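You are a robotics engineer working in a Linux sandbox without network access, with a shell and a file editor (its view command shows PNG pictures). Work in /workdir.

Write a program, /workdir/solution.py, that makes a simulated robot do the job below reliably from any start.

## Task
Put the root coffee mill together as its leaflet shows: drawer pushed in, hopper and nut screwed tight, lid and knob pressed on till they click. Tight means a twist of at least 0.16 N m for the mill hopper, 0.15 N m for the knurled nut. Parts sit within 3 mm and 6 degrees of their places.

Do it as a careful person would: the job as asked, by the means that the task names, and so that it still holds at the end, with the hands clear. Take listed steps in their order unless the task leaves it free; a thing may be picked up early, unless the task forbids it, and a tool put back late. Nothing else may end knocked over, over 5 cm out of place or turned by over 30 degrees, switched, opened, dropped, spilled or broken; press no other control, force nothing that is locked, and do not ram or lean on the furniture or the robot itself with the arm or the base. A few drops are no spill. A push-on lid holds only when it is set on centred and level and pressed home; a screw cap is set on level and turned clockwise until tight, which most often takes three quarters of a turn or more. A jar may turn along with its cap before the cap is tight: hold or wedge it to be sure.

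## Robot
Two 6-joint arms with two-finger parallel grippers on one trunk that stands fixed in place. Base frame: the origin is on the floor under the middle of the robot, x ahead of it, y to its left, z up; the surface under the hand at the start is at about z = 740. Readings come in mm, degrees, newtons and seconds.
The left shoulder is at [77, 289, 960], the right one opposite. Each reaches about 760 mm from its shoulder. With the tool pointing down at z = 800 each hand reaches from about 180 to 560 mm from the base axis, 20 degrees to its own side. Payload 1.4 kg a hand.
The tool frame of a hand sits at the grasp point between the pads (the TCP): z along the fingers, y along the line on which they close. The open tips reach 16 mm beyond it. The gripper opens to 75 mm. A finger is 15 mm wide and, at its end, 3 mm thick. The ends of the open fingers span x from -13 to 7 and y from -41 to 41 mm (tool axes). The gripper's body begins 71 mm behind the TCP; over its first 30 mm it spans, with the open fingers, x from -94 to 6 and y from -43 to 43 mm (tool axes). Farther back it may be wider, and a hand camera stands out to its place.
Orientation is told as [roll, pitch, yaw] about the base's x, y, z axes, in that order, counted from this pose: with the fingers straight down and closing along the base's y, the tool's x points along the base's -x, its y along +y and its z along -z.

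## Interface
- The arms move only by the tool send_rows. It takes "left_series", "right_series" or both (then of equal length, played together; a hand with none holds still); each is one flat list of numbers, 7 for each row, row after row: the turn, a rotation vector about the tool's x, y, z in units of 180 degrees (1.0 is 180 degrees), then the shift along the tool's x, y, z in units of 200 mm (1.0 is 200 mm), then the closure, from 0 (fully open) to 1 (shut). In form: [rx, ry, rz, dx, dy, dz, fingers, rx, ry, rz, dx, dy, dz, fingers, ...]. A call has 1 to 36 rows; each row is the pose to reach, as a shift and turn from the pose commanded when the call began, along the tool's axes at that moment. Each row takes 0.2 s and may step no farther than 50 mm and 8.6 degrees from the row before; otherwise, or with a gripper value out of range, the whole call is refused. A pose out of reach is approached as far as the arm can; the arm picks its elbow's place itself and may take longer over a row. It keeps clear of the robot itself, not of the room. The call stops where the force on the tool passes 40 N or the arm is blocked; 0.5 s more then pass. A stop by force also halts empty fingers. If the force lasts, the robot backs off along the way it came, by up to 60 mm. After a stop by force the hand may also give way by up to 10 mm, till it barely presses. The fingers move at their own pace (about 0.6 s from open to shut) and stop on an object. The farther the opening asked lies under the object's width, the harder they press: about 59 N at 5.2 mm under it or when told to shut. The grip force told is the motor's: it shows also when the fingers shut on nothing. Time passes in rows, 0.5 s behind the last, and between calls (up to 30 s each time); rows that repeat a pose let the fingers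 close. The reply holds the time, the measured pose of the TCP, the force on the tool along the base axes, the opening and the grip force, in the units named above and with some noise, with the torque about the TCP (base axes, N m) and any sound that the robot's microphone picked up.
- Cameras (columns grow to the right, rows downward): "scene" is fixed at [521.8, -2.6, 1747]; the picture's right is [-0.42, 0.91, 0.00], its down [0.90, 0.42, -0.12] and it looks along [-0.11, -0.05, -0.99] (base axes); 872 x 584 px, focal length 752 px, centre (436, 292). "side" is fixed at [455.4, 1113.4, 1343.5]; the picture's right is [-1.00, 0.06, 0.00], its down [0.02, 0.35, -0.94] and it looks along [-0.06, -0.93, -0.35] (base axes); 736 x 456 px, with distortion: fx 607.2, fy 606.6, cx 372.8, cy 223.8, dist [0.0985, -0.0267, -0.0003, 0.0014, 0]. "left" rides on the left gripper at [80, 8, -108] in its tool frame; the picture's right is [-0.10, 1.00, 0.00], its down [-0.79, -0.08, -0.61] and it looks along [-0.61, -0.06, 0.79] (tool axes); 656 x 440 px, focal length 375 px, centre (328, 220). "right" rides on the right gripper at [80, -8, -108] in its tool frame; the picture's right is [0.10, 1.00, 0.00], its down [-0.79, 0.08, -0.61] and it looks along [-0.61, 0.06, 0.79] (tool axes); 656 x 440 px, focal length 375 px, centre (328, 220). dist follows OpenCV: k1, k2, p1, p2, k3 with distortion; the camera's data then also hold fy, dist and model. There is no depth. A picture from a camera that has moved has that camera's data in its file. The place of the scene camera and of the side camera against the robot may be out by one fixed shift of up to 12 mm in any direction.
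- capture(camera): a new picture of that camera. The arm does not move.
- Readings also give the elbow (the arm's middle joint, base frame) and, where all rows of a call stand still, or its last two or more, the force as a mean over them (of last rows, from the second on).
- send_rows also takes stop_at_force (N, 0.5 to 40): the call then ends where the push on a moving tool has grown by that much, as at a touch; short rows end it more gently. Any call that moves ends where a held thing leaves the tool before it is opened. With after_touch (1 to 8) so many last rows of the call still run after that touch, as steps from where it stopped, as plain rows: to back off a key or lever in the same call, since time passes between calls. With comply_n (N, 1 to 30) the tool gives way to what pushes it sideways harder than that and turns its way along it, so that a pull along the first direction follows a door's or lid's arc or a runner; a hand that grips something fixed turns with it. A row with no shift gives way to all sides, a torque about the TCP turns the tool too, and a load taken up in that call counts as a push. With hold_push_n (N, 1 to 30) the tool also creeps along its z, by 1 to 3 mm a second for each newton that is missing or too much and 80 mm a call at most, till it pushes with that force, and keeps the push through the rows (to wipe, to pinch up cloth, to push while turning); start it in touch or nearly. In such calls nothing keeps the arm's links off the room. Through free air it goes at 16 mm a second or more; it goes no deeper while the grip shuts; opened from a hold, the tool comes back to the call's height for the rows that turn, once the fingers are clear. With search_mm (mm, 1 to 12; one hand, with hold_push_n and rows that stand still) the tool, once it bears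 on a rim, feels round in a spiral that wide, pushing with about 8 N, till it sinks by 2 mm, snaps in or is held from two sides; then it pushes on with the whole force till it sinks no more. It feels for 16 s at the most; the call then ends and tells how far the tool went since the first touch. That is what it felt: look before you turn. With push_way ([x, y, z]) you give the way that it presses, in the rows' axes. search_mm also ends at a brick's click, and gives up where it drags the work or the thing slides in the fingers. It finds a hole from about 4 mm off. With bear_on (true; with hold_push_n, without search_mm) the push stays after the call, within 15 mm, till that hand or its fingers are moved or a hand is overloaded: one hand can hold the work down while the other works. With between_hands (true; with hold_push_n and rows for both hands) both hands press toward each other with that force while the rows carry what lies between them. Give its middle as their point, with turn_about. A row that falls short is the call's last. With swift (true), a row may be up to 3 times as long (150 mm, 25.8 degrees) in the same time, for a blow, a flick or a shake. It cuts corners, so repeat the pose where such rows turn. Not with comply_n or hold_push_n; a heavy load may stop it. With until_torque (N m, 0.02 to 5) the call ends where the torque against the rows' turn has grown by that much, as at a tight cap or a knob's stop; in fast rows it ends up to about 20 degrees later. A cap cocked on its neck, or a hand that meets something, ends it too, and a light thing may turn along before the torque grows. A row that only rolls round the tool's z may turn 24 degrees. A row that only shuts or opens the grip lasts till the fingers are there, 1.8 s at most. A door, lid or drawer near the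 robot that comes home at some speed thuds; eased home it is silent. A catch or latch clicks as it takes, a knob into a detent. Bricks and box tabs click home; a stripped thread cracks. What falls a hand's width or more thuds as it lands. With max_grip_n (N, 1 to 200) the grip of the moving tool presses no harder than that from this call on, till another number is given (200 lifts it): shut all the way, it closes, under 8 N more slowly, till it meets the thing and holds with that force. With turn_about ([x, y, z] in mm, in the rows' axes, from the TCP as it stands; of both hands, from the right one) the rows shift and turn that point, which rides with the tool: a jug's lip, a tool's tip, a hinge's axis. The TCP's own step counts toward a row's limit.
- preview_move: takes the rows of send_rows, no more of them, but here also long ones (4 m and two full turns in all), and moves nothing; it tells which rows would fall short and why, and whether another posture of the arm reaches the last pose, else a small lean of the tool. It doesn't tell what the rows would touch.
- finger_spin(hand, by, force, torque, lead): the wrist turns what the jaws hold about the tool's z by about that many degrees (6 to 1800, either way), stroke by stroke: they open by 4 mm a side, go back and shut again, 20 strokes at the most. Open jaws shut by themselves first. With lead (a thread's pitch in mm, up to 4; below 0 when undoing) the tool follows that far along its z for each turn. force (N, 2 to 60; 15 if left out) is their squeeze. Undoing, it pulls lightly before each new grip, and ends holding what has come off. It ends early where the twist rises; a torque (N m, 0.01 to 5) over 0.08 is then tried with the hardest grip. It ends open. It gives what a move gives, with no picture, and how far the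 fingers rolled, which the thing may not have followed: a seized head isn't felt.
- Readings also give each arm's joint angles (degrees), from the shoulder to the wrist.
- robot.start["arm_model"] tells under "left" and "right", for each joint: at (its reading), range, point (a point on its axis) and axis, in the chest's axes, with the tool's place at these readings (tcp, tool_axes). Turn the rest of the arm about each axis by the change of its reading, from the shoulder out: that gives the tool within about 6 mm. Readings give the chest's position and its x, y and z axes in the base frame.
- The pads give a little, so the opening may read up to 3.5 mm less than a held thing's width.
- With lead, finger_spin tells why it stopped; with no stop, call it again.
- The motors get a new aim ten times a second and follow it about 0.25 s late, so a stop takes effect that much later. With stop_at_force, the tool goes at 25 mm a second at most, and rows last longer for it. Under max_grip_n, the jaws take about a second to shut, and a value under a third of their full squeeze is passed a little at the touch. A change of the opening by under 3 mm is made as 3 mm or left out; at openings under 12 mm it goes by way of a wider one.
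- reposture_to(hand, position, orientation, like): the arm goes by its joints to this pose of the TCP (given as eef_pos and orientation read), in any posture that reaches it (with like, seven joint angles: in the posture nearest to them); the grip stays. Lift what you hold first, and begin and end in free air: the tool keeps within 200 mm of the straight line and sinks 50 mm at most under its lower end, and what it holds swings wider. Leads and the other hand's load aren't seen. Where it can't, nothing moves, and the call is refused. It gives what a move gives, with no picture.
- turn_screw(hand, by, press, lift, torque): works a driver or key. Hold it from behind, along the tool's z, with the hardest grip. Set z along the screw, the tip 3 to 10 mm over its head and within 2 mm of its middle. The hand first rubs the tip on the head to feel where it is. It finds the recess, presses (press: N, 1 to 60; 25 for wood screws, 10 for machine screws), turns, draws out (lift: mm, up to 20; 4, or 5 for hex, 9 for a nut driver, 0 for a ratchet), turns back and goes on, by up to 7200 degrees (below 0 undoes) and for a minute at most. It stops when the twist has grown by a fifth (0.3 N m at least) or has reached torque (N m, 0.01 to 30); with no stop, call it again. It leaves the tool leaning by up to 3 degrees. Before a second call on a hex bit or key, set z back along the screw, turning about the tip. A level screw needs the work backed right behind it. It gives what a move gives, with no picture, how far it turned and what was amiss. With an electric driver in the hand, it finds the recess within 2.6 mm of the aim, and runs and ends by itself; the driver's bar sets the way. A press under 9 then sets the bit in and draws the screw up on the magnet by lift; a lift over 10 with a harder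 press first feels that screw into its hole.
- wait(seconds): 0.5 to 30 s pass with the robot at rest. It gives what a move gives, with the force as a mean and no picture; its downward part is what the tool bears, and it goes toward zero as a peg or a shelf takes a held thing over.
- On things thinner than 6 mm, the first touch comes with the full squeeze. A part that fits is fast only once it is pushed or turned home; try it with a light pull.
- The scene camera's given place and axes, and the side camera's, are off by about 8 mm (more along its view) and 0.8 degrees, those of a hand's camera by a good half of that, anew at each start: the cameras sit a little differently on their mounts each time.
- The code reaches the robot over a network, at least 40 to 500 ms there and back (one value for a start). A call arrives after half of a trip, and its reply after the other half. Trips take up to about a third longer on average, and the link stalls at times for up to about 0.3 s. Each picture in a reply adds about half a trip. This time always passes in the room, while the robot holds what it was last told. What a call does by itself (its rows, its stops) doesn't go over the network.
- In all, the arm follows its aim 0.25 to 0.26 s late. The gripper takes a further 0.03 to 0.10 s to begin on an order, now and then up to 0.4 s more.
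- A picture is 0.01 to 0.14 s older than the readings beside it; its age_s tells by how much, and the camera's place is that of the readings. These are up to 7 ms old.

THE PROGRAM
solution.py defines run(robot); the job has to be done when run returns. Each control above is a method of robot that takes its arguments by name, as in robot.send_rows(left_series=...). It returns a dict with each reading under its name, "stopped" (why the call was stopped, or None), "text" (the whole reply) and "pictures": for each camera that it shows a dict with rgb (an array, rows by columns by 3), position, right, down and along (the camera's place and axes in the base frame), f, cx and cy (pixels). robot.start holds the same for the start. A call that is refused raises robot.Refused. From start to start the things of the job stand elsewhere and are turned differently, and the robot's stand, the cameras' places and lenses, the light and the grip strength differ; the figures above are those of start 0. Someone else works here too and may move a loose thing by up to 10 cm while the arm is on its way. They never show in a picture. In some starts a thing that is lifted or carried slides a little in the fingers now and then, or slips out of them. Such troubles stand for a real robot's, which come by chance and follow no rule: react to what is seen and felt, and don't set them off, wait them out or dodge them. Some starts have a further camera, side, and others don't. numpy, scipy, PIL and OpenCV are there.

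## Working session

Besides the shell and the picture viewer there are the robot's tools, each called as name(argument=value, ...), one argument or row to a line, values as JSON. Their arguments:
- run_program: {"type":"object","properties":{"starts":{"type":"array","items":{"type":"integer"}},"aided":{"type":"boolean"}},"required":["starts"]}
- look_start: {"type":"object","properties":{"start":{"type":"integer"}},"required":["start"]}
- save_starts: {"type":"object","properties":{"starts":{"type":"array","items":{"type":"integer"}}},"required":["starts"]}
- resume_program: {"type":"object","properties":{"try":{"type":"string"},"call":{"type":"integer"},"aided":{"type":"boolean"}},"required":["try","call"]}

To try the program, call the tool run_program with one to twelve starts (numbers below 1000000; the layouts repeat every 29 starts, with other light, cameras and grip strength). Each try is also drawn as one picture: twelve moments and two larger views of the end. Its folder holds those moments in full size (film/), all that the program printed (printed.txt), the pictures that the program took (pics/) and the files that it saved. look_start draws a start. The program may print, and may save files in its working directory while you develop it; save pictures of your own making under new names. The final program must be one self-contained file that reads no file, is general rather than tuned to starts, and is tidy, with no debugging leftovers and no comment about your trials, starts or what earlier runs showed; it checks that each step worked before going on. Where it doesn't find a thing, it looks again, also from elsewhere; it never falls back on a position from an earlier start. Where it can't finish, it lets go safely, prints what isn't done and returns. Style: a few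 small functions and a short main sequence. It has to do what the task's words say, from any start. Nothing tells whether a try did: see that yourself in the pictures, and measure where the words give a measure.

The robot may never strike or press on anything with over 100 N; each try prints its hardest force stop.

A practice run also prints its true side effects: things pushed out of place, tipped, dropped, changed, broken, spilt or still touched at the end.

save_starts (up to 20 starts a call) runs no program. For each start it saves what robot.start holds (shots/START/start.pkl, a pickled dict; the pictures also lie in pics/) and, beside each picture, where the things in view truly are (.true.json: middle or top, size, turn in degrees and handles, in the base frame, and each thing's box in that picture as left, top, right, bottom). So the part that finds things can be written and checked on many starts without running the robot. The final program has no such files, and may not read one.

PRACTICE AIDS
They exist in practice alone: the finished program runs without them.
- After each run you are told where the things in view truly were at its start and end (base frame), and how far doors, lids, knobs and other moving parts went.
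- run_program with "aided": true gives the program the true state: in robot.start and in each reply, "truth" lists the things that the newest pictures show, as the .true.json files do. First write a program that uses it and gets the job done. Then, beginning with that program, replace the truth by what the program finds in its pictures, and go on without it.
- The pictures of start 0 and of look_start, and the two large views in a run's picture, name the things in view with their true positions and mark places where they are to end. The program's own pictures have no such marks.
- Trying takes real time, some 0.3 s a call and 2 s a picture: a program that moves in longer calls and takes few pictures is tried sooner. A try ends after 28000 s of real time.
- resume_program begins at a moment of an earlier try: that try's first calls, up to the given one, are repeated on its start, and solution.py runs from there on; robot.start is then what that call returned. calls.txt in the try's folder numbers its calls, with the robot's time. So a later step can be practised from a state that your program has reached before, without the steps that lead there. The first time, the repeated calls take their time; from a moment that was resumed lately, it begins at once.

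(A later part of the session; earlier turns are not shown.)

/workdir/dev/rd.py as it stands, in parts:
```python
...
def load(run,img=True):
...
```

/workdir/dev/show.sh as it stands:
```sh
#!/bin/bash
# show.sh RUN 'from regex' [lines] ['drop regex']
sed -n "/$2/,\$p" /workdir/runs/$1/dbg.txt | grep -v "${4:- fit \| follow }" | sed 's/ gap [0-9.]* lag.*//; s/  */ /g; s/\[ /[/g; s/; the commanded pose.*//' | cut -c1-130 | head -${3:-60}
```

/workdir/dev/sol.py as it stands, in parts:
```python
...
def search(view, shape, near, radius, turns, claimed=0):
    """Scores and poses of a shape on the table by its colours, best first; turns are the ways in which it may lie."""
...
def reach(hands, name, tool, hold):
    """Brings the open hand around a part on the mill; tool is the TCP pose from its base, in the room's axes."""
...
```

```bash
cd /workdir; cat src/5_bench.py; cat dev/log.py; ls runs | tail -20
```

```text
# ---------------------------------------------------------------- what is where

KEYED = ('drawer', 'crank')    # the other parts are round
PERIOD = {'drawer': 360, 'crank': 360, 'spindle': 90}    # the spindle stands in a square block
MILL_FROM_ABOVE = BODY[:1] + LUGS + BODY[1:]
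MILL_BLOCK = [BODY[0], Box('wood', (-50, 50), (-50, 50), (0, 80)), BODY[-1], *LUGS]
CRANK_WALL = [Box('iron', (10, 74), (-6.2, 6.2), (-153, 1)), *SHAPES['crank']]
SPINDLE_IN_BLOCK = BLOCK + [Round('steel', (30, 105), (5, 4))]
# How parts can come to lie, as (roll, dip).
STANCES = {'drawer': [(0, 0), (90, 0), (180, 0), (-90, 0), (0, -90)], 'crank': [(0, 0), (90, 0), (180, 13), (-90, 0)],
           'spindle': [(0, 0), (0, 95), (0, 78)], 'spacer': [(0, 0), (0, 90)],
           'burr': [(0, 0), (0, 90), (0, 180)], 'hopper': [(0, 0), (0, 90), (0, 180)]}
# Where the parts belong, in the mill's frame.
HOMES = {'drawer': shift(19, 0, 11.2), 'spindle': shift(z=64.2), 'burr': shift(z=80), 'hopper': shift(z=80),
         'lid': shift(z=125), 'spacer': shift(z=142.7), 'crank': upright(0, 0, 152.8, 90), 'nut': shift(z=161),
         'knob': shift(0, PIN, 160.5)}


def yaws(period=360, step=15):
    return spin('z', np.arange(0, period or 1, step))


def stances(name):
    """All ways in which a part can lie on the table."""
    turns = []
    for roll, dip in STANCES.get(name, [(0, dip) for dip in range(0, 181, 30)]):
        count = 18 if name in KEYED or name == 'spindle' and dip else max(1, round(14 * np.sin(np.radians(dip))))
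        turns.append(yaws(360, 360 / count) @ spin('x', roll) @ spin('y', dip))
    return np.concatenate(turns)


def tumbling(name, pose, place, turn):
    """Freedom of a part that may tip over on the table, in its own axes."""
    follow = np.eye(6)
    follow[:3] = np.c_[pose[:3, :3].T, -np.radians(np.cross(np.eye(3), middle_of(SHAPES[name]))).T]
    return follow @ spread(place, place, place / 3, turn, turn, turn if name in KEYED else 0.01) @ follow.T


def on_table(name, pose, place, turn):
    """Freedom of a part on the table."""
    if stands(pose):
        return spread(place, place, 0.2, 0.1, 0.1, turn if name in PERIOD else 0.01)
    return tumbling(name, pose, place, turn)


def centre(name, pose):
    return apply(pose, [middle_of(SHAPES[name])])[0]


def table_room(poses, hand):
    """Spare room under the hand at these TCP poses; the fingertips may touch the table."""
    local, needed = hand
    return (poses[..., 2, :3] @ local.T + poses[..., 2, 3:] - TABLE - needed)[..., local[:, 2] < 0].min(-1)


def teeth(view, pose, others):
    """Evidence that the burr's teeth show at the top of this pose and not at its bottom, from -2 to 2."""
    evidence, angle = 0, np.linspace(0, 2 * np.pi, 144, endpoint=False)
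    for sign, z in ((1, 16), (-1, 0)):
        rings = np.array([apply(pose, circle(radius, z, count=144)[:, :3]) for radius in (13, 14, 15)])
        facing = sign * pose[:3, 2] @ (view.pose[:3, 3] - pose[:3, 3]) / norm(view.pose[:3, 3] - pose[:3, 3])
        if facing > 0.25 and (view.sees(rings[1]) & ~hidden(rings[1], view.pose[:3, 3], others)).mean() > 0.5:
            light = np.log(view.sample(view.rgb.mean(2), view.pixels(rings)) + 10)
            ripple = abs(light @ np.exp(1j * TEETH * angle)).max() / 72
            evidence += sign * np.clip(ripple / 0.14 - 1, -1, 1)
    return evidence


def rank(name, view, options, others, turn):
    """Fits a part on the table from each (score, pose, ...); gives (score, pose, support), best first."""
    shape, ranked = SHAPES[name], []
    for score, pose, *_ in options:
        found = fit(view, shape, likeness(view, shape, pose, 14)[1], tumbling(name, pose, 3, turn), others)
        middle = centre(name, found.pose)
        level = centre(name, resting(shape, middle, found.pose))[2]
        pose = resting(shape, view.on_level(view.pixels(middle[None]), level)[0], found.pose)
        score += (found.support - 0.22) * found.count * (1.1 if stands(pose) else 1)
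        score += 40 * teeth(view, found.pose, others) if name == 'burr' else 0
        ranked.append((score, pose, found.support))
    return sorted(ranked, key=first, reverse=True)


def likely_stances(name, view, place):
    """(score, pose) for the ways in which a part may lie at a place: those that match its colours, and the level ones."""
    shape = SHAPES[name]
    matches = sorted((likeness(view, shape, pose, 10) for pose in resting(shape, place, stances(name))), key=first)
    return [(0, pose) for k, (_, pose) in enumerate(matches[::-1]) if k < 24 or name not in KEYED and abs(pose[2, 2]) > 0.99]


def find_mill(views):
    """Its drawer side is the one toward the robot."""
    for view in views:
        for score, mill in search(view, MILL_FROM_ABOVE, (480, 0), 560, yaws(180))[:1]:
            if score > 0.3:
                return mill if mill[:2, 0] @ mill[:2, 3] < 0 else mill @ spin('z', 180)
    raise Trouble('the mill was not found')


def find_leaflet(view, mill):
    """The big bright sheet that leans back behind the mill."""
    light = cv2.GaussianBlur(np.log(view.rgb.mean(2) + 6), (0, 0), 1)
    bright = (light > np.median(light[view.colours()['table'] > 0.8]) + 0.35).astype(np.float32)
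    bright = cv2.GaussianBlur(bright, (0, 0), 3) - 0.4
    sheet = np.array([(0, y, z) for y in range(-200, 201, 25) for z in range(10, 320, 30)])
    border = np.array([(0, y, -14) for y in range(-200, 201, 10)]
                      + [(0, y, z) for y in (-224, 224) for z in range(10, 320, 15)])
    best = mill @ shift(-200)
    for step, count in ((20, 12), (5, 3)):
        offsets = step * np.arange(-count, count + 1)
        x, y, yaw = (grid.ravel() for grid in np.meshgrid(offsets, offsets, step * np.arange(-4, 5) / 4))
        poses = best @ shift(x, y) @ spin('z', yaw)
        inside, outside = (view.sample(bright, view.pixels(apply(poses @ LEAFLET_LEAN, points))).mean(1)
                           for points in (sheet, border))
        best = poses[np.argmax(inside - 0.5 * outside)]
    return best @ LEAFLET_LEAN


class Bench:
    """Poses of the mill, of its parts and of what stands around them. Doubtful parts have to be sought."""

    def __init__(self, overview, mill):
        self.overview, self.mill, self.leaflet = overview, mill, find_leaflet(overview, mill)
        self.loose, self.fitted, self.doubtful, self.block, self.guard = {}, {}, set(SHAPES), None, None
        self.survey(SHAPES)
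        self.still = cv2.dilate(self.claimed(overview), np.ones((15, 15))) == 0    # pixels that never showed a part

    def put(self, name, pose):
        """Notes a part on the table; a standing spindle is in its block."""
        self.loose[name] = upright(*pose[:2, 3], yaw=yaw_of(pose)) if stands(pose) else pose
        if name == 'spindle' and stands(pose):
            self.block, self.loose[name] = self.loose[name], self.loose[name] @ shift(z=2)
        self.doubtful.discard(name)

    def stayed(self, name, before):
        """Whether a loose part still has about this pose. One that has moved may also have tipped over."""
        moved = difference(self.loose[name], before)
        if norm(moved[:3]) > 12 and name != 'spindle':
            self.doubtful.add(name)
        return norm(moved[:3]) <= 12 and abs(wrap(moved[5], PERIOD.get(name, 360))) < 15

    def home(self, name):
        """Where a part belongs now: the crank follows the spindle's square, and the knob the crank's pin."""
        home = self.mill @ HOMES[name]
        if name == 'crank' and 'spindle' in self.fitted:
            return upright(*home[:3, 3], yaw_of(self.fitted['spindle']))
        if name == 'knob' and 'crank' in self.fitted:
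            return upright(*apply(self.fitted['crank'], [(PIN, 0, 22)])[0, :2], home[2, 3])
        return home

    def things(self, without=()):
        """(shape, pose) of everything that is known, by name."""
        things = {name: (SHAPES[name], pose) for name, pose in {**self.loose, **self.fitted}.items()}
        things.update(mill=(BODY + LUGS, self.mill), leaflet=(LEAFLET, self.leaflet), trunk=(TRUNK, TRUNK_POSE))
        if self.block is not None:
            things['block'] = BLOCK, self.block
        if self.guard is not None:
            things['guard'] = SHUT_HAND, self.guard.pose
        return {name: thing for name, thing in things.items() if name not in without}

    def assembly(self, names):
        """The mill with these fitted parts as one shape."""
        return BODY + [Placed(SHAPES[name], inv(self.mill) @ self.fitted[name]) for name in names]

    def about_axis(self, angle):
        """A turn about the spindle."""
        return self.mill @ spin('z', angle) @ inv(self.mill)

    def distances(self, points, without=()):
        """Each thing's name with how far the points are from it; what lies under an overhang counts as solid."""
        flat = points.reshape(-1, 3)
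        for name, (shape, pose) in self.things(without).items():
            shape = MILL_BLOCK if name == 'mill' else CRANK_WALL if name == 'crank' and name in self.fitted else shape
            corners = apply(pose, corners_of(shape))
            near = np.flatnonzero(flat[:, 2] < corners[:, 2].max() + 44)
            near = near[((flat[near] > corners.min(0) - 44) & (flat[near] < corners.max(0) + 44)).all(1)]
            local, distance = apply(inv(pose), flat[near]), np.full(len(flat), 60.0)
            distance[near] = np.min([distance[near]] + [solid.distance(local) for solid in shape], 0)
            yield name, distance.reshape(points.shape[:-1])

    def room(self, poses, hand, without=()):
        """Spare room between the hand at these TCP poses and each thing."""
        room = {name: (distance - hand[1]).min(-1) for name, distance in self.distances(apply(poses, hand[0]), without)}
        return {**room, 'table': table_room(poses, hand)}

    def bare_spots(self):
        """Places on the table around the mill, each with the radius that is bare there."""
        steps = np.arange(-400, 401, 4.0)
        grid = np.dstack([*np.meshgrid(self.mill[0, 3] + steps, self.mill[1, 3] + steps), np.full((201, 201), TABLE)])
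        table = self.overview.sample(self.overview.colours()['table'], self.overview.pixels(grid))
        bare = cv2.morphologyEx((table > 0.4).astype(np.uint8), cv2.MORPH_CLOSE, np.ones((3, 3)))
        radius = 4 * cv2.distanceTransform(np.pad(bare, 1), cv2.DIST_L2, 3)[1:-1, 1:-1]
        return grid[::6, ::6].reshape(-1, 3), radius[::6, ::6].ravel()

    def claimed(self, view, without=()):
        """The pixels of the things whose place is sure."""
        image = np.zeros_like(view.blind)
        for shape, pose in self.things([*without, *self.doubtful, 'trunk', 'leaflet']).values():
            paint(view, shape, pose, image)
        return image

    def survey(self, names):
        """Looks for these doubtful parts standing on the table; the likeliest finds claim their pixels first."""
        view = self.overview
        claimed = self.claimed(view, ['block'] * ('spindle' in names))
        shapes = {name: SPINDLE_IN_BLOCK if name == 'spindle' else SHAPES[name] for name in names}
        finds = [(score, name, pose) for name, shape in shapes.items()
                 for score, pose in search(view, shape, self.mill[:2, 3], 440, yaws(PERIOD.get(name)), claimed)]
        for score, name, pose in sorted(finds, key=first, reverse=True):
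            drawn = silhouette(view, shapes[name], pose)
            if score > 0.45 and name in self.doubtful and (claimed[drawn] > 0).mean() < 0.4:
                claimed |= drawn
                self.put(name, pose)

    def update(self, view):
        """Takes in a new scene picture, and looks anew for the parts whose pixels have changed."""
        changed, self.overview = view.changes(self.overview), view
        self.still &= cv2.dilate(cv2.erode(changed.astype(np.uint8), np.ones((3, 3))), np.ones((13, 13))) == 0
        moved = {name: pose for name, pose in self.loose.items() for drawn in [silhouette(view, SHAPES[name], pose)]
                 if name not in self.doubtful and changed[drawn].sum() > 0.2 * drawn.sum()}
        self.doubtful.update(moved)
        self.survey([name for name in moved if stands(moved[name])])
        for name, before in moved.items():
            self.stayed(name, before)

    def is_free(self, places):
        """Whether no thing whose place is sure takes up these places."""
        return np.all([distance > (20 if thing == 'trunk' else 0)
                       for thing, distance in self.distances(places, self.doubtful)], 0)

    def is_hidden(self, places):
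        """Whether the scene camera has no clear view of these places."""
        view, points = self.overview, (places[:, None] + circle(8, 0, count=4)[:, :3]).reshape(-1, 3)
        things = [*self.things(self.doubtful).values(), (PARKED_ARMS, TRUNK_POSE)]
        return (hidden(points, view.pose[:3, 3], things) | ~view.sees(points)).reshape(-1, 4).any(1)

    def has_changed(self, places):
        """Whether the scene camera has ever seen a part or a change at these places."""
        return self.overview.sample(self.still.astype(np.uint8), self.overview.pixels(places), outside=1)[:, 0] == 0

    def sightings(self, view, name, near, radius):
        """Poses in which a view may show a doubtful part. One that never fell may be anywhere, but it stands."""
        def plausible(score, pose):
            place = centre(name, pose)[None]
            least = 0.2 if self.has_changed(place) else 0.3 if self.is_hidden(place) else 0.5 if stands(pose) else 1
            return score > least and self.is_free(place)

        claimed = self.claimed(view) | (self.still if view is self.overview else 0)
        return [find[1] for find in search(view, SHAPES[name], near, radius, stances(name), claimed) if plausible(*find)][:2]

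    def hiding_places(self, near):
        """Free places around the mill, first those that the scene camera cannot see, and those near a point."""
        steps = np.arange(-320, 321, 20)
        places = apply(self.mill, [(x, y, 8) for x in steps for y in steps if np.hypot(x, y) < 330])
        places = places[self.is_free(places) & (places[:, 0] > 220)]
        return places[np.argsort(norm(places - near, axis=1) - 150 * self.is_hidden(places))]


import pickle as _pk, time as _time, os as _os, sys as _sys
np.set_printoptions(precision=1, suppress=True, linewidth=170)
_CAP = [3800]; _DBG = open('dbg.txt', 'w'); _ROBOT = []; _H = []
def dbg(*a):
    print(f'[{_ROBOT[0].n}]', *a, file=_DBG, flush=True)
class _Log:
    def __init__(s, robot):
        s._r = robot; s.start = robot.start; s.Refused = robot.Refused; s.n = 0; s.t = 0; s.wall = {}; s.t0 = _time.time()
        s._f = open('log.pkl', 'wb'); s._put('start', {}, robot.start); _ROBOT.append(s)
    def _put(s, name, kw, out):
        o = dict(out); s.last = out
        o['pictures'] = {c: {k: (v if k != 'rgb' else cv2.imencode('.jpg', np.ascontiguousarray(v[..., ::-1]), [cv2.IMWRITE_JPEG_QUALITY, 96, cv2.IMWRITE_JPEG_SAMPLING_FACTOR, cv2.IMWRITE_JPEG_SAMPLING_FACTOR_444])[1].tobytes()) for k, v in p.items()} for c, p in out.get('pictures', {}).items()}
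        _pk.dump((name, kw, o), s._f); s._f.flush()
    def __getattr__(s, name):
        fn = getattr(s._r, name)
        def call(**kw):
            t0 = _time.time(); out = fn(**kw); s.wall[name] = s.wall.get(name, 0) + _time.time() - t0; s.n += 1; s._put(name, kw, out); s.t = out.get('t', s.t)
            if s.t > _CAP[0]: raise RuntimeError('time cap')
            extra = {k: str(v)[:110] for k, v in out.items() if k not in ('text', 't', 'pictures', 'truth') and not k.startswith(('left', 'right', 'chest', 'stopped in')) and v is not None}
            extra.pop('stops so far', 0)
            if name != 'capture' and 'out of reach' in out['text']: extra['reach'] = out['text'][out['text'].index('out of reach'):][40:170]
            if name != 'capture' and extra: dbg('EVENT', extra)
            return out
        return call
_QUIET = []; _fit = fit; _FITS = open('fits.pkl', 'wb')
def fit(view, shape, guess, doubt, others=()):
    f = _fit(view, shape, guess, doubt, others)
    if _QUIET: _QUIET.append((view, shape, guess, doubt, others, f)); return f
    return _note(view, shape, guess, doubt, others, f)
def _note(view, shape, guess, doubt, others, f):
    name = next((n for n, s in SHAPES.items() if s is shape), 'fingers' if isinstance(shape, np.ndarray) else 'mill' if shape[0] is BODY[0] else 'other')
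    px = [view.pixels(apply(p, e[:, :3])) if len(e) else np.zeros((0, 2)) for p in (guess, f.pose) for e in [edges_in_view(view, shape, p, others)]]
    _pk.dump(dict(n=_ROBOT[0].n, name=name, px=px, support=f.support, count=f.count, view=view.pose, guess=guess, pose=f.pose, doubt=doubt, certainty=f.certainty, others=[([(type(s).__name__, vars(s)) for s in sh if not isinstance(s, Placed)], p) for sh, p in others], placed=[(next(n for n in SHAPES if SHAPES[n] is s.shape), s.pose) for s in shape if isinstance(s, Placed)]), _FITS); _FITS.flush()
    if not _QUIET: dbg(f'  fit {name} s={f.support:.2f} n={f.count} d={difference(f.pose, guess)}')
    return f
_held = Hands.see_held
def _sh(self, view):
    _QUIET.append(0); before = self.gripped
    try: return _held(self, view)
    finally:
        Q = _QUIET[1:]; _QUIET.clear()
        slid = max(Q[1:] or Q, key=lambda q: q[-1].support)
        _note(*(Q[0] if self.gripped is before else slid))
        if self.gripped is not before or slid[-1].support > Q[0][-1].support + 0.03: dbg('  SLID' if self.gripped is not before else '  (wide)', f'{Q[0][-1].support:.2f} {slid[-1].support:.2f}', difference(slid[-1].pose, Q[0][2]))
Hands.see_held = _sh
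def _short(p): return 'None' if p is None else f'{p[:3,3]} {to_vector(inv(spin("z",yaw_of(p)))@p)[3:5]} yaw {yaw_of(p):.1f}'
def _wrap(owner, name, before=None, after=None):
    fn = owner[name] if isinstance(owner, dict) else getattr(owner, name)
    def traced(*a, **k):
        if before: before(*a, **k)
        r = fn(*a, **k)
        if after: after(r, *a, **k)
        return r
    traced.__name__ = name
    owner.__setitem__(name, traced) if isinstance(owner, dict) else setattr(owner, name, traced)
def _say(n): return lambda *a, **k: dbg(f't={_ROBOT[0].t:.0f}', n, *[x for x in a if isinstance(x, (str, int, float))])
for _n in ('take', 'put_down', 'survey', 'recover'): _wrap(Hands, _n, _say(_n))
for _n in ('lower', 'leave', 'check', 'reach'): _wrap(globals(), _n, _say(_n))
_lag = lambda a: a.command - a.rest
_wrap(Hands, 'locate', after=lambda p, h: dbg('   AT', _short(p), 'gap', h.arm.gap, 'lag', _lag(h.arm)))
_wrap(Hands, 'see_fitted', after=lambda p, h, name, *a, **k: dbg('   SEEN', name, _short(inv(h.bench.mill) @ h.bench.fitted[name] if p else None)))
_wrap(Hands, 'examine', after=lambda r, h, name, g: dbg('   EXAM', name, r, centre(name, g), '->', centre(name, h.bench.loose[name]), 'tilt', round(tilt_of(h.bench.loose[name]))))
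_wrap(Hands, 'inspect', after=lambda r, h, name: r or dbg('   INSPECT', name, r))
_wrap(Hands, 'survey', after=lambda r, h: dbg('   DOUBTFUL', h.bench.doubtful))
_wrap(Arm, 'lean', lambda *a: dbg('   LEAN'))
_wrap(globals(), 'read_square', after=lambda r, h, n: dbg('   SQUARE', wrap(yaw_of(inv(h.bench.mill) @ h.bench.fitted[n]), 90)))
_wrap(globals(), 'turn_crank', lambda h, d: dbg('turn_crank', d))
_wrap(Hands, 'see_crank', after=lambda r, h: dbg('   CRANK', round(r, 1)))
_wrap(Planner, 'next_carry', after=lambda c, *a: dbg('CARRY', c.name, c.arm.side, 'pitch', *(round(np.degrees(np.arctan2(-(p @ c.tool)[2, 0], -(p @ c.tool)[2, 2]))) for p in (a[0].bench.loose[c.name], c.goal)), 'cost', round(c.cost, 1), 'tip', round(c.hold.tip), 'SEAT' if c.fits else ('aside', c.goal[:2, 3], round(tilt_of(c.goal)))))
_wrap(globals(), 'tighten', lambda h, n, s: dbg(f't={_ROBOT[0].t:.0f} tighten', s.arm.side, round(tilt_of(s.tool @ DOWN)), s.angle, round(s.cost, 1)))
def _tw(r, h, *a):
    a, g = h.arm, h.bench.guard
    if g: g.read(a.reply)
    dbg('   TWIST', r, 'T', 100 * np.array(a.reply[a.side + '_ft_torque']), 'F', a.reply[a.side + '_contact_force'], 'lag', _lag(a), 'gap', a.gap, *(('guard', _lag(g)) if g else ()))
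_wrap(globals(), 'twist', after=_tw)
_follow = Arm.follow
def _f(self, path, *a, **k):
    q0 = self.q; _follow(self, path, *a, **k)
    dbg('  follow', self.side[0], int(abs(path[-1] - q0).max()), 'miss', spin('z', -self.q[0])[:3, :3] @ difference(self.pose, self.pose_at(path[-1]))[:3], '' if k.get('free', a[1] if len(a) > 1 else True) else 'contact')
Arm.follow = _f
def _pl(r, arm, *a, **k):
    if _sys._getframe(2).f_code.co_name == 'press': dbg('   PRESS', _short(inv(_H[0].bench.mill) @ arm.pose @ _H[0].in_hand), 'F', arm.reply[arm.side + '_contact_force'])
    if _sys._getframe(2).f_code.co_name == 'pull_tight': dbg('   PULL', arm.twist, 'yaw', round(yaw_of(arm.pose), 1))
_wrap(Arm, 'play', after=_pl)
Trouble.__init__ = lambda s, *a: (Exception.__init__(s, *a), dbg('TROUBLE', *a))[0]
_wrap(globals(), 'attempt', lambda h, step, name: (_H.append(h), save(h, f'{([s[0].__name__ + s[1] for s in STEPS] + [step.__name__ + name]).index(step.__name__ + name)}'), dbg(f't={_ROBOT[0].t:.0f} STEP', step.__name__, name)))
_run = run
def run(robot):
    try: return _run(_Log(robot))
    finally: dbg(f't={_ROBOT[0].t:.0f} END cpu', round(_time.process_time()), 'wall', round(_time.time() - _ROBOT[0].t0))
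def save(h, tag):
    b = dict(vars(h.bench)); ov = b.pop('overview'); b['guard'] = None; c = h.carry
    d = dict(arms=[{k: v for k, v in vars(a).items() if k not in ('robot', 'reply')} for a in h.arms], bench=b, ov=(ov.rgb.astype(np.uint8), ov.focal, ov.centre, ov.pose),
             hands={k: v for k, v in vars(h).items() if k not in ('robot', 'arms', 'arm', 'bench', 'planner', 'carry')}, arm=h.arms.index(h.arm), n=_ROBOT[0].n,
             carry=c and dict(vars(c), arm=h.arms.index(c.arm), hold=vars(c.hold)))
    _pk.dump(d, open(f'ck_{tag}.pkl', 'wb'))
def load(robot, folder, tag):
    d = _pk.load(open(f'/workdir/runs/{folder}/ck_{tag}.pkl', 'rb')); h = Hands.__new__(Hands); vars(h).update(d['hands']); h.robot = robot; h.arms = []
    for s in d['arms']:
        a = Arm.__new__(Arm); vars(a).update(s); a.robot = robot; a.reply = robot.start; h.arms.append(a)
    h.bench = Bench.__new__(Bench); vars(h.bench).update(d['bench']); rgb, f, c, pose = d['ov']
    h.bench.overview = View(dict(rgb=rgb, f=f, cx=c[0] + .5, cy=c[1] + .5), pose); h.planner = Planner(h.bench, h.arms); h.arm = h.arms[d['arm']]
    c = d['carry']; h.carry = c and Carry(**dict(c, arm=h.arms[c['arm']], hold=Hold(**c['hold']))); _H.append(h)
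    return h
036_start10
036_start11
036_start12
036_start15
036_start24
036_start26
036_start27
036_start3
037_start10
037_start11
037_start13
037_start14
037_start17
037_start18
037_start19
037_start21
037_start26
037_start5
037_start7
037_start8
```

```bash
cd /workdir; for r in 10 11 17; do echo == $r; grep -n "EVENT" runs/037_start$r/dbg.txt | head -4 | cut -c1-330; done; cat dev/ck.py dev/rd.py; ls runs/037_start10; sed -n 38,46p runs/037_start10/calls.txt | cut -c1-300
```

```text
== 10
67:[41] EVENT {'stopped': 'stopped in row 33 (left hand): the force on the tool passed its limit at 49 N (the readings are from after the'}
278:[177] EVENT {'stopped': 'stopped in row 24 (left hand): the torque grew by the amount asked; the commanded pose is now the measured one'}
356:[226] EVENT {'heard': 'snap'}
767:[497] EVENT {'stopped': 'stopped in row 7 (left hand): the torque grew by the amount asked; the commanded pose is now the measured one'}
== 11
75:[44] EVENT {'reach': "rm can: row 16 (row 16: the arm would meet the robot's body; short by 25.0 mm and 2.0 degrees)\nright_eef_pos: [120.7, -524.0, 1062"}
78:[46] EVENT {'reach': "rm can: row 1 (row 1: the arm would meet the robot's body; short by 9.0 mm and 3.0 degrees)\nright_eef_pos: [120.7, -524.0, 1062.7]"}
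83:[52] EVENT {'stopped': 'stopped in row 23 (left hand): the force on the tool passed its limit at 70 N (the readings are from after the'}
86:[54] EVENT {'reach': "rm can: row 1 (row 1: the arm would meet the robot's body; short by 8.0 mm and 3.0 degrees)\nright_eef_pos: [120.8, -524.1, 1062.7]"}
== 17
109:[74] EVENT {'stopped': 'stopped in row 31 (left hand): the force on the tool passed its limit at 70 N (the readings are from after the'}
112:[76] EVENT {'stopped': "stopped in row 2 (left hand): the arm was blocked (hand on the robot's body); the commanded pose is now the me"}
341:[221] EVENT {'stopped': 'stopped in row 23 (left hand): the torque grew by the amount asked; the commanded pose is now the measured one'}
417:[268] EVENT {'heard': 'snap'}
"""ck.get(folder, tag) -> G, hands from a checkpoint with the current sol.py"""
import os,types,sys,glob
def get(folder,tag):
    os.makedirs('/tmp/fake',exist_ok=True); os.chdir('/tmp/fake')
    G={'__name__':'fake'}; exec(compile(open('/workdir/dev/sol.py').read(),'/workdir/dev/sol.py','exec'),G)
    H=dict(G); src=open('/workdir/dev/log.py').read(); H.update(_pk=__import__('pickle'),_H=[]); exec(src[src.index('def load('):],H)
    return G,H['load'](types.SimpleNamespace(start={}),folder,tag)
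import pickle,cv2,numpy as np,glob
np.set_printoptions(precision=2,suppress=True,linewidth=170)
def load(run,img=True):
    p=glob.glob(f'/workdir/runs/{run:03d}_*')[0] if isinstance(run,int) else run
    f=open(p+'/log.pkl','rb'); L=[]
    while True:
        try: n,kw,o=pickle.load(f)
        except EOFError: break
        for c,pc in o.get('pictures',{}).items():
            if img: pc['rgb']=np.ascontiguousarray(cv2.imdecode(np.frombuffer(pc['rgb'],np.uint8),1)[...,::-1])
        L.append((n,kw,o))
    return L
def sheet(ims,cols,path='/tmp/a.png',scale=1,bgr=False):
    h=max(i.shape[0] for i in ims); w=max(i.shape[1] for i in ims)
    rows=(len(ims)+cols-1)//cols; S=np.zeros((h*rows,w*cols,3),np.uint8)
    for k,i in enumerate(ims): S[k//cols*h:k//cols*h+i.shape[0],k%cols*w:k%cols*w+i.shape[1]]=i
    if scale!=1: S=cv2.resize(S,None,fx=scale,fy=scale,interpolation=cv2.INTER_AREA if scale<1 else cv2.INTER_CUBIC)
    cv2.imwrite(path,S if bgr else S[...,::-1])
calls.txt
ck_0.pkl
ck_1.pkl
ck_10.pkl
ck_2.pkl
ck_3.pkl
ck_4.pkl
ck_5.pkl
ck_6.pkl
ck_7.pkl
ck_8.pkl
ck_9.pkl
dbg.txt
film
film.png
fits.pkl
log.pkl
pics
printed.txt
solution.py
38 134.0 s send_rows
39 138.4 s send_rows
40 139.6 s send_rows
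41 146.9 s send_rows
42 148.1 s send_rows
43 150.7 s send_rows
44 154.7 s send_rows
45 161.8 s send_rows
46 161.8 s capture
```

```bash
cd /workdir/dev; cat > /tmp/a1.py <<'E'
import sys; sys.path.insert(0,'/workdir/dev')
import rd, numpy as np
np.set_printoptions(precision=1,suppress=True,linewidth=170)
for r,n in (('037_start10',41),('037_start11',44),('037_start17',74)):
    L=rd.load(f'/workdir/runs/{r}/log.pkl',False)
    for k in (n-1,n):
        nm,kw,o=L[k]
        print(r,k,nm,len(kw.get('left_series',[]))//7, o['left_eef_pos'],o['left_orientation'],o['left_joint angles'],o['left_elbow'],o['left_contact_force'])
    print(o['text'][:700])
E
python3 /tmp/a1.py
```

```text
Traceback (most recent call last):
  File "/tmp/a1.py", line 5, in <module>
    L=rd.load(f'/workdir/runs/{r}/log.pkl',False)
  File "/workdir/dev/rd.py", line 5, in load
    f=open(p+'/log.pkl','rb'); L=[]
NotADirectoryError: [Errno 20] Not a directory: '/workdir/runs/037_start10/log.pkl/log.pkl'
```

```bash
cd /workdir/dev; sed -i "s#/log.pkl'##; s#{r},False#{r}',False#" /tmp/a1.py; python3 /tmp/a1.py
```

```text
037_start10 40 send_rows 2 [352.1, 322.1, 830.5] [-5.6, 2.9, -90.5] [5.6, 19.5, 0.0, 118.4, 47.9, 92.3, -84.6] [168.0, 289.0, 1209.0] [0.2, -0.3, -0.8]
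037_start10 41 send_rows 36 [306.9, 318.4, 805.0] [1.1, -28.8, 0.5] [-4.1, -4.2, 0.0, 155.7, -0.4, 89.3, -3.2] [60.8, 300.2, 1222.8] [3.9, 0.3, -1.3]
t: 146.9
left_eef_pos: [306.9, 318.4, 805.0]
left_orientation: [1.1, -28.8, 0.5]
left_contact_force: [3.9, 0.3, -1.3]
left_ft_torque: [0.0, 0.0, -0.02]
left_finger_gap: 29.6
left_grip_force: 0.1
left_joint angles: [-4.1, -4.2, 0.0, 155.7, -0.4, 89.3, -3.2]
left_elbow: [60.8, 300.2, 1222.8]
right_eef_pos: [122.1, -524.6, 1060.6]
right_orientation: [-0.1, -15.5, -74.8]
right_contact_force: [-0.5, 0.5, -0.8]
right_ft_torque: [-0.06, -0.01, -0.02]
right_finger_gap: 74.9
right_grip_force: 0.0
right_joint angles: [-74.5, -10.2, 0.0, 94.5, 80.2, 90.2, 0.3]
right_elbow: [53.0, -274.1, 1220.0]
left joints allow a turn about the tool's z of: [120.0, -130.0]
chest position: [-0.0, 0.0, 960.1]
chest axe
037_start11 43 send_rows 2 [351.6, 373.1, 831.9] [-0.5, 0.4, 90.2] [-22.2, 18.1, 0.0, 119.1, 42.4, 89.5, 68.0] [155.0, 339.1, 1210.9] [-0.1, 0.5, 0.0]
037_start11 44 send_rows 30 [317.9, 372.8, 829.7] [-1.6, -38.7, 3.4] [-21.3, -9.9, 0.0, 157.2, -4.3, 77.4, -14.2] [36.0, 291.0, 1220.0] [4.4, 3.0, -0.4]
t: 146.4
left_eef_pos: [317.9, 372.8, 829.7]
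left_orientation: [-1.6, -38.7, 3.4]
left_contact_force: [4.4, 3.0, -0.4]
left_ft_torque: [-0.04, 0.16, 0.08]
left_finger_gap: 29.8
left_grip_force: 0.1
left_joint angles: [-21.3, -9.9, 0.0, 157.2, -4.3, 77.4, -14.2]
left_elbow: [36.0, 291.0, 1220.0]
left hand out of reach, approached as far as the arm can: row 16 (row 16: the arm would meet the robot's body; short by 25.0 mm and 2.0 degrees)
right_eef_pos: [120.7, -524.0, 1062.8]
right_orientation: [-0.4, -15.7, -74.8]
right_contact_force: [-0.8, 0.4, -0.8]
right_ft_torque: [0.0, 0.02, -0.01]
right_finger_gap: 75.0
right_grip_force: 0.1
right_joint angles: [-74.6, -10.4, 0.0, 94.1, 80.5, 90.4, 0.
037_start17 73 send_rows 2 [346.8, 415.8, 828.9] [1.5, 0.3, 85.3] [-28.5, 23.1, 0.0, 112.7, 45.6, 90.6, 56.8] [169.0, 359.1, 1203.1] [0.0, -0.9, -1.0]
037_start17 74 send_rows 36 [309.8, 429.7, 807.8] [3.5, -31.8, -0.1] [-31.0, 1.6, 0.0, 150.2, -1.3, 77.3, -26.7] [83.1, 313.9, 1224.1] [4.2, 1.9, -1.3]
t: 246.4
left_eef_pos: [309.8, 429.7, 807.8]
left_orientation: [3.5, -31.8, -0.1]
left_contact_force: [4.2, 1.9, -1.3]
left_ft_torque: [0.02, 0.02, 0.06]
left_finger_gap: 30.0
left_grip_force: 0.1
left_joint angles: [-31.0, 1.6, 0.0, 150.2, -1.3, 77.3, -26.7]
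left_elbow: [83.1, 313.9, 1224.1]
right_eef_pos: [122.7, -526.4, 1060.0]
right_orientation: [-0.2, -15.3, -74.9]
right_contact_force: [-0.3, -0.3, 0.1]
right_ft_torque: [0.01, 0.01, -0.05]
right_finger_gap: 75.1
right_grip_force: 0.1
right_joint angles: [-74.4, -9.6, 0.0, 94.1, 80.2, 90.3, 0.5]
right_elbow: [53.9, -276.9, 1220.0]
left joints allow a turn about the tool's z of: [90.0, -160.0]
chest position: [-0.0, -0.1, 960.1]
chest axe
```

```bash
cd /workdir/dev; cat > /tmp/a2.py <<'E'
import sys,re,glob; sys.path.insert(0,'/workdir/dev')
import rd, numpy as np
np.set_printoptions(precision=0,suppress=True,linewidth=170)
for r in sorted(glob.glob('/workdir/runs/037_*')):
    L=rd.load(r,False); c=0
    for k,(nm,kw,o) in enumerate(L):
        m=re.search(r'(left|right) hand out of reach[^\n]*?\((row.*?)\)',o['text'])
        st=o.get('stopped') or ''
        if nm=='send_rows' and (m or st and 'torque grew' not in st):
            side='left' if 'left_series' in kw else 'right'
            c+=1
            if c<7: print(r[-7:],k,side,len(kw[side+'_series'])//7,np.delete(o[side+'_joint angles'],2),np.array(o[side+'_eef_pos']),m.group(2)[:90] if m else '',st[:100])
    print(r[-7:],'total',c)
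E
python3 /tmp/a2.py; python3 - <<'E'
import pickle
d=pickle.load(open('/workdir/runs/037_start21/log.pkl','rb'))[2]
for s in ('left','right'): print([j['range'] for j in d['arm_model'][s]['joints']] if 'joints' in d['arm_model'][s] else d['arm_model'][s])
E
```

```text
start10 41 left 36 [ -4.  -4. 156.  -0.  89.  -3.] [307. 318. 805.]  stopped in row 33 (left hand): the force on the tool passed its limit at 49 N (the readings are from
start10 total 1
start11 44 left 30 [-21. -10. 157.  -4.  77. -14.] [318. 373. 830.] row 16: the arm would meet the robot's body; short by 25.0 mm and 2.0 degrees 
start11 46 left 10 [-21. -10. 157.  -4.  77. -14.] [318. 373. 830.] row 1: the arm would meet the robot's body; short by 9.0 mm and 3.0 degrees 
start11 52 left 35 [-21.  -5. 156.  -2.  81. -14.] [305. 377. 810.]  stopped in row 23 (left hand): the force on the tool passed its limit at 70 N (the readings are from
start11 54 left 10 [-21.  -5. 156.  -2.  80. -14.] [305. 375. 810.] row 1: the arm would meet the robot's body; short by 8.0 mm and 3.0 degrees 
start11 60 left 35 [-21. -11. 158.  -4.  77. -16.] [318. 372. 833.] row 21: the arm would meet the robot's body; short by 26.0 mm and 0.0 degrees 
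start11 62 left 10 [-21. -11. 158.  -6.  77. -16.] [320. 373. 834.] row 1: the arm would meet the robot's body; short by 5.0 mm and 1.0 degrees 
start11 total 12
start13 590 right 36 [  4.  39.  40.  87.  46. -67.] [ 504. -184. 1055.] row 10: joint 4 at its end (1 is at the shoulder 
start13 total 1
start14 28 right 18 [10. 66. 51. 20. 84. -5.] [ 684. -172.  799.]  stopped in row 8 (right hand): the held thing left the tool; the commanded pose is now the measured 
start14 243 right 17 [ 34.   7. 147.   9.  65. -51.] [ 253. -124.  790.]  stopped in row 5 (right hand): the held thing left the tool; the commanded pose is now the measured 
start14 total 2
start17 74 left 36 [-31.   2. 150.  -1.  77. -27.] [310. 430. 808.]  stopped in row 31 (left hand): the force on the tool passed its limit at 70 N (the readings are from
start17 76 left 10 [-31.   2. 150.  -1.  77. -27.] [310. 428. 808.]  stopped in row 2 (left hand): the arm was blocked (hand on the robot's body); the commanded pose is 
start17 total 2
start18 216 right 21 [19. 90. 17.  9. 99.  5.] [760. -85. 809.] row 17: the arm is stretched; short by 11.0 mm and 1.0 degrees 
start18 total 1
start19 239 left 27 [-21.  17.  90.  52.  91.  -0.] [429. 442. 960.]  stopped in row 9 (left hand): the held thing left the tool; the commanded pose is now the measured o
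start19 total 1
start21 84 right 29 [ 40.  -7. 148.  33.  90. -32.] [ 208. -206.  825.] row 15: the arm would meet the robot's body; short by 5.0 mm and 0.0 degrees 
start21 674 right 36 [ 26.  41.  37.  78.  85. -31.] [ 500.  -91. 1034.] row 4: joint 4 at its end (1 is at the shoulder 
start21 677 right 18 [ 27.  41.  37.  77.  86. -31.] [ 499.  -91. 1036.] row 2: joint 4 at its end (1 is at the shoulder 
start21 680 right 19 [ 25.  35.  41.  79.  85. -33.] [ 485. -114. 1058.] row 3: joint 4 at its end (1 is at the shoulder 
start21 683 right 18 [ 25.  36.  41.  79.  85. -32.] [ 485. -114. 1053.] row 2: joint 4 at its end (1 is at the shoulder 
start21 686 right 20 [ 23.  31.  43.  80.  85. -34.] [ 476. -133. 1082.] row 4: joint 4 at its end (1 is at the shoulder 
start21 total 19
start26 316 right 16 [ 12.  33. 119.   2.  74. -26.] [ 446. -190.  758.]  stopped in row 6 (right hand): the force on the tool passed its limit at 40 N (the readings are from
start26 total 1
_start5 539 right 36 [ 19.  50.  30.  83.  80. -55.] [ 533. -142.  992.] row 3: joint 4 at its end (1 is at the shoulder 
_start5 540 right 2 [ 19.  50.  30.  83.  80. -55.] [ 535. -141.  992.] row 1: the arm can't take that pose from this posture; short by 0.0 mm and 4.0 degrees 
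_start5 543 right 36 [ 17.  42.  31.  84.  80. -54.] [ 526. -166. 1054.] row 3: joint 4 at its end (1 is at the shoulder 
_start5 544 right 2 [ 17.  42.  31.  84.  80. -54.] [ 526. -164. 1052.] row 1: the arm can't take that pose from this posture; short by 0.0 mm and 3.0 degrees 
_start5 547 right 36 [-60.   1.  74.  88.  89. -11.] [ 191. -542. 1102.] row 21: joint 4 at its end (1 is at the shoulder 
_start5 total 5
_start7 total 0
_start8 57 right 25 [ 57.   4. 139.  25.  82. -31.] [195. -91. 822.] row 12: the arm would meet the robot's body; short by 4.0 mm and 0.0 degrees 
_start8 59 right 10 [ 57.   4. 139.  24.  82. -31.] [197. -88. 820.] row 2: the arm would meet the robot's body; short by 5.0 mm and 2.0 degrees stopped in row 2 (right hand): the arm was blocked (arm near the robot's body); the commanded pose i
_start8 69 right 23 [ 60.  10. 132.  31.  86. -29.] [197. -84. 820.] row 11: the arm would meet the robot's body; short by 15.0 mm and 2.0 degrees 
_start8 71 right 10 [ 60.  10. 132.  30.  87. -29.] [197. -86. 816.] row 2: the arm would meet the robot's body; short by 4.0 mm and 1.0 degrees stopped in row 3 (right hand): the arm was blocked (arm near the robot's body); the commanded pose i
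_start8 81 right 32 [ 54.  -1. 145.  18.  77. -33.] [195. -93. 820.] row 19: the arm would meet the robot's body; short by 4.0 mm and 0.0 degrees 
_start8 83 right 10 [ 54.  -1. 145.  17.  77. -34.] [198. -90. 819.] row 2: the arm would meet the robot's body; short by 4.0 mm and 1.0 degrees stopped in row 2 (right hand): the arm was blocked (arm near the robot's body); the commanded pose i
_start8 total 12
{'at': [44.94, 18.35, 0.0, 80.0, 81.41, 90.24, 44.15], 'range': [[-148.0, 173.0], [-88.0, 118.0], [0.0, 0.0], [2.0, 175.0], [-88.0, 88.0], [2.0, 178.0], [-118.0, 118.0]], 'point': [[60.0, 300.0, -40.9], [74.1, 285.9, 0.0], [74.1, 285.9, 0.0], [133.0, 227.2, 250.6], [310.7, 49.8, 274.4], [338.9, 21.7, 200.5], [311.2, 49.6, 165.1]], 'axis': [[0.0, 0.0, -1.0], [0.7063, 0.7079, 0.0], [0.0, 0.0, 0.0], [0.7063, 0.7079, 0.0], [0.7063, 0.7079, 0.0], [0.7079, -0.7063, 0.0043], [-0.006, 0.0001, 1.0]], 'slides': [False, False, False, False, False, False, False], 'tcp': [268.0, 50.2, 33.8], 'tool_axes': [[-0.9999, 0.0138, -0.006], [0.0137, 0.9999, 0.0], [0.006, -0.0001, -1.0]]}
{'at': [14.54, 11.19, 0.0, 89.45, 79.22, 89.79, 14.22], 'range': [[-148.0, 173.0], [-88.0, 118.0], [0.0, 0.0], [2.0, 175.0], [-88.0, 88.0], [2.0, 178.0], [-118.0, 118.0]], 'point': [[60.0, -300.0, -40.9], [79.4, -295.0, 0.0], [79.4, -295.0, 0.0], [129.0, -282.1, 259.0], [372.8, -218.9, 272.7], [411.2, -208.9, 198.8], [373.0, -218.7, 163.4]], 'axis': [[0.0, 0.0, 1.0], [-0.251, 0.968, 0.0], [0.0, 0.0, 0.0], [-0.251, 0.968, 0.0], [-0.251, 0.968, 0.0], [-0.968, -0.251, -0.0024], [0.0014, 0.0042, -1.0]], 'slides': [False, False, False, False, False, False, False], 'tcp': [329.2, -218.4, 32.3], 'tool_axes': [[-1.0, -0.0056, -0.0014], [-0.0056, 1.0, 0.0042], [0.0014, 0.0042, -1.0]]}
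```

```bash
cd /workdir/dev; ./show.sh 037_start21 'STEP screw_nut' 150 ' fit \| follow \|AT ' | cut -c1-150 | awk 'NR<45 || NR>100'; python3 - <<'E'
import sys,re; sys.path.insert(0,'/workdir/dev')
import rd
L=rd.load('/workdir/runs/037_start21',False)
for k in (674,677,680): print(re.search(r'out of reach[^\n]*',L[k][2]['text']).group(0))
E
```

```text
[371] t=1164 STEP screw_nut nut
[371] CARRY nut right pitch 15 15 cost 1.7 tip 4 SEAT
[376] t=1186 take
[387] (wide) 0.66 0.70 [0.9 -0.1 0.6 -0.4 -1.9 -0. ]
[389] t=1226 lower nut
[396] TWIST False T [4. -7. 6.] F [-9.4, -6.1, -4.9] lag [0.2 0.4 -0.2 0.1 -0.7 0.8] gap 23.8
[396] t=1242 leave nut
[402] CRANK -95.0
[409] t=1292 tighten right 8 120 7.7
[409] t=1292 reach nut
[413] SEEN nut [0.2 0. 168.2] [0.1 0.3] yaw -119.2
[415] SEEN nut [0.5 0.2 167.6] [-0.1 -0. ] yaw -119.2
[419] TWIST False T [6. -4. 6.] F [5.1, 1.2, 0.9] lag [-0. -0.5 0.7 -0.5 -0.3 0.8] gap 23.9 guard [-0. 0.1 0.1 0.1 -0. -0. ]
[422] SEEN nut [0.2 -0.1 167.4] [-0.1 0.2] yaw -119.2
[425] TWIST False T [0. -2. 11.] F [8.0, 3.3, 3.8] lag [-0.1 -0.6 1. -0.6 -0. 0.8] gap 23.9 guard [-0. 0.2 0.1 0. -0. -0. ]
[428] SEEN nut [-0.1 -0.3 167.4] [-0. 0.2] yaw -119.2
[430] TWIST False T [-2. 5. 8.] F [3.6, 1.6, 1.8] lag [-0. -0.5 0.7 -0.6 -0. 1.3] gap 23.9 guard [-0. 0.2 0.2 0. 0. 0. ]
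[433] SEEN nut [-0.5 -0.3 166.7] [0.2 0.1] yaw -119.2
[436] TWIST False T [7. 0. 7.] F [4.8, 1.4, 2.6] lag [0.1 -0.8 1.2 -0.7 -0.3 0.8] gap 23.9 guard [-0. 0.2 0.2 0. 0. 0. ]
[439] SEEN nut [-0.6 -0.1 166.2] [0.4 -0.1] yaw -119.2
[441] TWIST False T [9. -4. 9.] F [10.8, 3.4, 4.4] lag [0.1 -1. 1.6 -1. -0.2 1.1] gap 23.9 guard [-0. 0.2 0.2 0. 0. 0. ]
[444] SEEN nut [-0.2 0.3 166. ] [0.4 -0.5] yaw -119.2
[446] TWIST False T [2. -4. 6.] F [0.1, -1.0, -1.8] lag [0.1 -0.7 1.1 -0.4 0. 1.1] gap 23.9 guard [-0. 0.2 0.2 0. 0. 0. ]
[449] SEEN nut [0.2 0.6 166. ] [0.3 -1. ] yaw -119.2
[453] TWIST False T [3. 12. 8.] F [10.3, 4.2, 4.6] lag [0.1 -0.8 1.3 -0.8 -0.4 0.9] gap 23.9 guard [-0. 0.2 0.2 -0.1 0. -0.1]
[456] SEEN nut [0.4 0.6 166.1] [0.1 -1. ] yaw -119.2
[458] TWIST False T [22. -17. 6.] F [3.2, 1.5, 0.8] lag [0.1 -0.7 1.1 -0.8 -0.3 1.1] gap 23.9 guard [-0. 0.3 0.2 -0.1 0. -0.1]
[461] SEEN nut [0.4 0.6 165.6] [-0. -1.] yaw -119.2
[463] TWIST False T [10. -3. 11.] F [4.8, 1.4, 3.5] lag [0.1 -1. 1.6 -0.9 -0. 1.2] gap 23.8 guard [-0. 0.3 0.2 -0.1 -0.1 -0.1]
[466] SEEN nut [0.4 0.7 165.4] [0.1 -1. ] yaw -119.2
[469] TWIST False T [12. -4. 12.] F [6.6, 2.7, 1.6] lag [0. -0.5 0.7 -0.3 -0.2 0.8] gap 23.8 guard [-0. 0.3 0.2 -0.1 -0.2 -0.1]
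[472] SEEN nut [0.3 0.7 165. ] [0. -1.] yaw -119.2
[475] TWIST False T [14. -6. 9.] F [3.3, 0.8, 1.1] lag [-0.1 -0.6 1. -0.7 -0.2 1.1] gap 23.6 guard [-0. 0.3 0.2 -0.1 -0.2 -0.1]
[478] SEEN nut [0.3 0.7 164.7] [-0.1 -1.1] yaw -119.2
[482] TWIST False T [13. -4. 8.] F [-2.2, -1.8, -1.0] lag [0. -0.1 -0. -0. -0.1 1. ] gap 23.4 guard [-0. 0.3 0.2 -0.1 -0.3 -0.1]
[485] SEEN nut [0.3 0.7 164.4] [-0.1 -1.1] yaw -119.2
[487] TWIST False T [9. 2. 12.] F [5.5, 1.7, 2.4] lag [0.1 -0.1 0. 0.1 -0.4 0.8] gap 23.2 guard [-0. 0.3 0.2 0. -0.5 -0.1]
[490] SEEN nut [0.4 0.8 164. ] [-0.2 -1.1] yaw -119.2
[493] TWIST False T [19. -11. 14.] F [7.7, 1.5, 3.0] lag [0.1 -0.8 1.1 -0.7 -0.2 1.3] gap 23.2 guard [-0.1 0.3 0.2 0. -0.4 -0.1]
[496] SEEN nut [0.4 0.8 163.8] [-0.3 -1.1] yaw -119.2
[498] TWIST False T [19. -13. 10.] F [-4.4, -2.2, -3.5] lag [0.2 -0.4 0.4 -0.3 -0.3 1.3] gap 23.2 guard [-0.1 0.3 0.2 0. -0.4 -0.1
[501] SEEN nut [0.4 0.8 163.5] [-0.3 -1.2] yaw -119.2
[504] TWIST False T [20. -21. 8.] F [-1.4, -0.9, -2.1] lag [-0. -0.5 0.6 -0.3 -0.3 0.6] gap 23.2 guard [-0.1 0.3 0.2 0. -0.4 -0.1]
[507] SEEN nut [0.4 0.8 163.3] [-0.4 -1.1] yaw -119.2
[591] PULL 0.2 yaw -177.9
[595] SEEN nut [0.2 0.8 161.9] [-0.4 -1.3] yaw -119.2
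[597] EVENT {'stopped': 'stopped in row 9 (right hand): the torque grew by the amount asked
[597] TWIST True T [-7. 0. -5.] F [1.4, -0.1, 2.7] lag [0. 0. 0. 0. 0. 0.] gap 23.4 guard [-1.9 0.3 -0. -0.3 -7.8 -0.7]
[601] SEEN nut [0.4 0.9 162. ] [-0.4 -1.4] yaw -119.2
[604] PULL 0.15 yaw -121.2
[605] PULL 0.23 yaw -123.6
[606] PULL 0.21 yaw -126.3
[607] PULL 0.23 yaw -129.0
[608] PULL 0.24 yaw -131.7
[609] PULL 0.3 yaw -134.4
[610] PULL 0.29 yaw -137.1
[611] PULL 0.32 yaw -140.0
[612] PULL 0.31 yaw -142.6
[613] PULL 0.35 yaw -145.3
[614] PULL 0.35 yaw -148.3
[615] PULL 0.37 yaw -151.3
[616] PULL 0.37 yaw -153.8
[617] PULL 0.37 yaw -156.5
[618] PULL 0.35 yaw -159.8
[619] PULL 0.37 yaw -162.4
[620] PULL 0.09 yaw -166.9
[621] PULL 0.08 yaw -169.7
[622] PULL 0.12 yaw -172.5
[623] PULL 0.11 yaw -175.4
[624] PULL 0.11 yaw -178.4
[628] SEEN nut [0.2 0.6 162.2] [-0.5 -1.1] yaw -119.2
[631] TWIST False T [15. -18. 7.] F [6.9, 2.9, 2.9] lag [0. -0.8 1.4 -1. -0.2 0.9] gap 23.2 guard [-1.9 0.3 -0.1 -0.3 -8. -0.9]
[634] SEEN nut [-0.4 0.2 161.5] [-0.3 -0.6] yaw -119.2
[636] TWIST False T [-2. 12. 11.] F [11.0, 3.6, 4.8] lag [0.1 -0.2 0.4 -0.4 0. 0.9] gap 23.4 guard [-1.9 0.3 -0.1 -0.3 -7.9 -0.8]
[639] SEEN nut [0.5 1.5 155.9] [-0.1 -1.4] yaw -119.2
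[641] EVENT {'stopped': 'stopped in row 18 (right hand): the torque grew by the amount asked
[641] TWIST True T [0. -2. -7.] F [-0.2, 0.8, 0.0] lag [0. 0. 0. 0. 0. 0.] gap 23.4 guard [-2.6 0.4 -0.1 -0.4 -9.4 -0.8]
[645] SEEN nut [0.4 1.2 161.5] [-0.2 -1.1] yaw -119.2
[647] PULL 0.11 yaw -121.7
[648] PULL 0.12 yaw -124.3
[649] PULL 0.08 yaw -127.5
[650] PULL 0.2 yaw -129.6
[651] PULL 0.23 yaw -132.4
[652] PULL 0.23 yaw -135.1
[653] PULL 0.21 yaw -138.1
[654] PULL 0.25 yaw -140.9
[655] PULL 0.26 yaw -143.5
[656] PULL 0.26 yaw -146.5
[657] PULL 0.28 yaw -149.2
[658] PULL 0.29 yaw -152.1
[659] PULL 0.24 yaw -154.9
[660] PULL 0.21 yaw -158.0
[661] PULL 0.12 yaw -161.5
[662] PULL 0.1 yaw -164.6
out of reach, approached as far as the arm can: row 4 (row 4: joint 4 at its end (1 is at the shoulder); short by 22.0 mm and 0.0 degrees)
out of reach, approached as far as the arm can: row 2 (row 2: joint 4 at its end (1 is at the shoulder); short by 9.0 mm and 2.0 degrees)
out of reach, approached as far as the arm can: row 3 (row 3: joint 4 at its end (1 is at the shoulder); short by 8.0 mm and 2.0 degrees)
```

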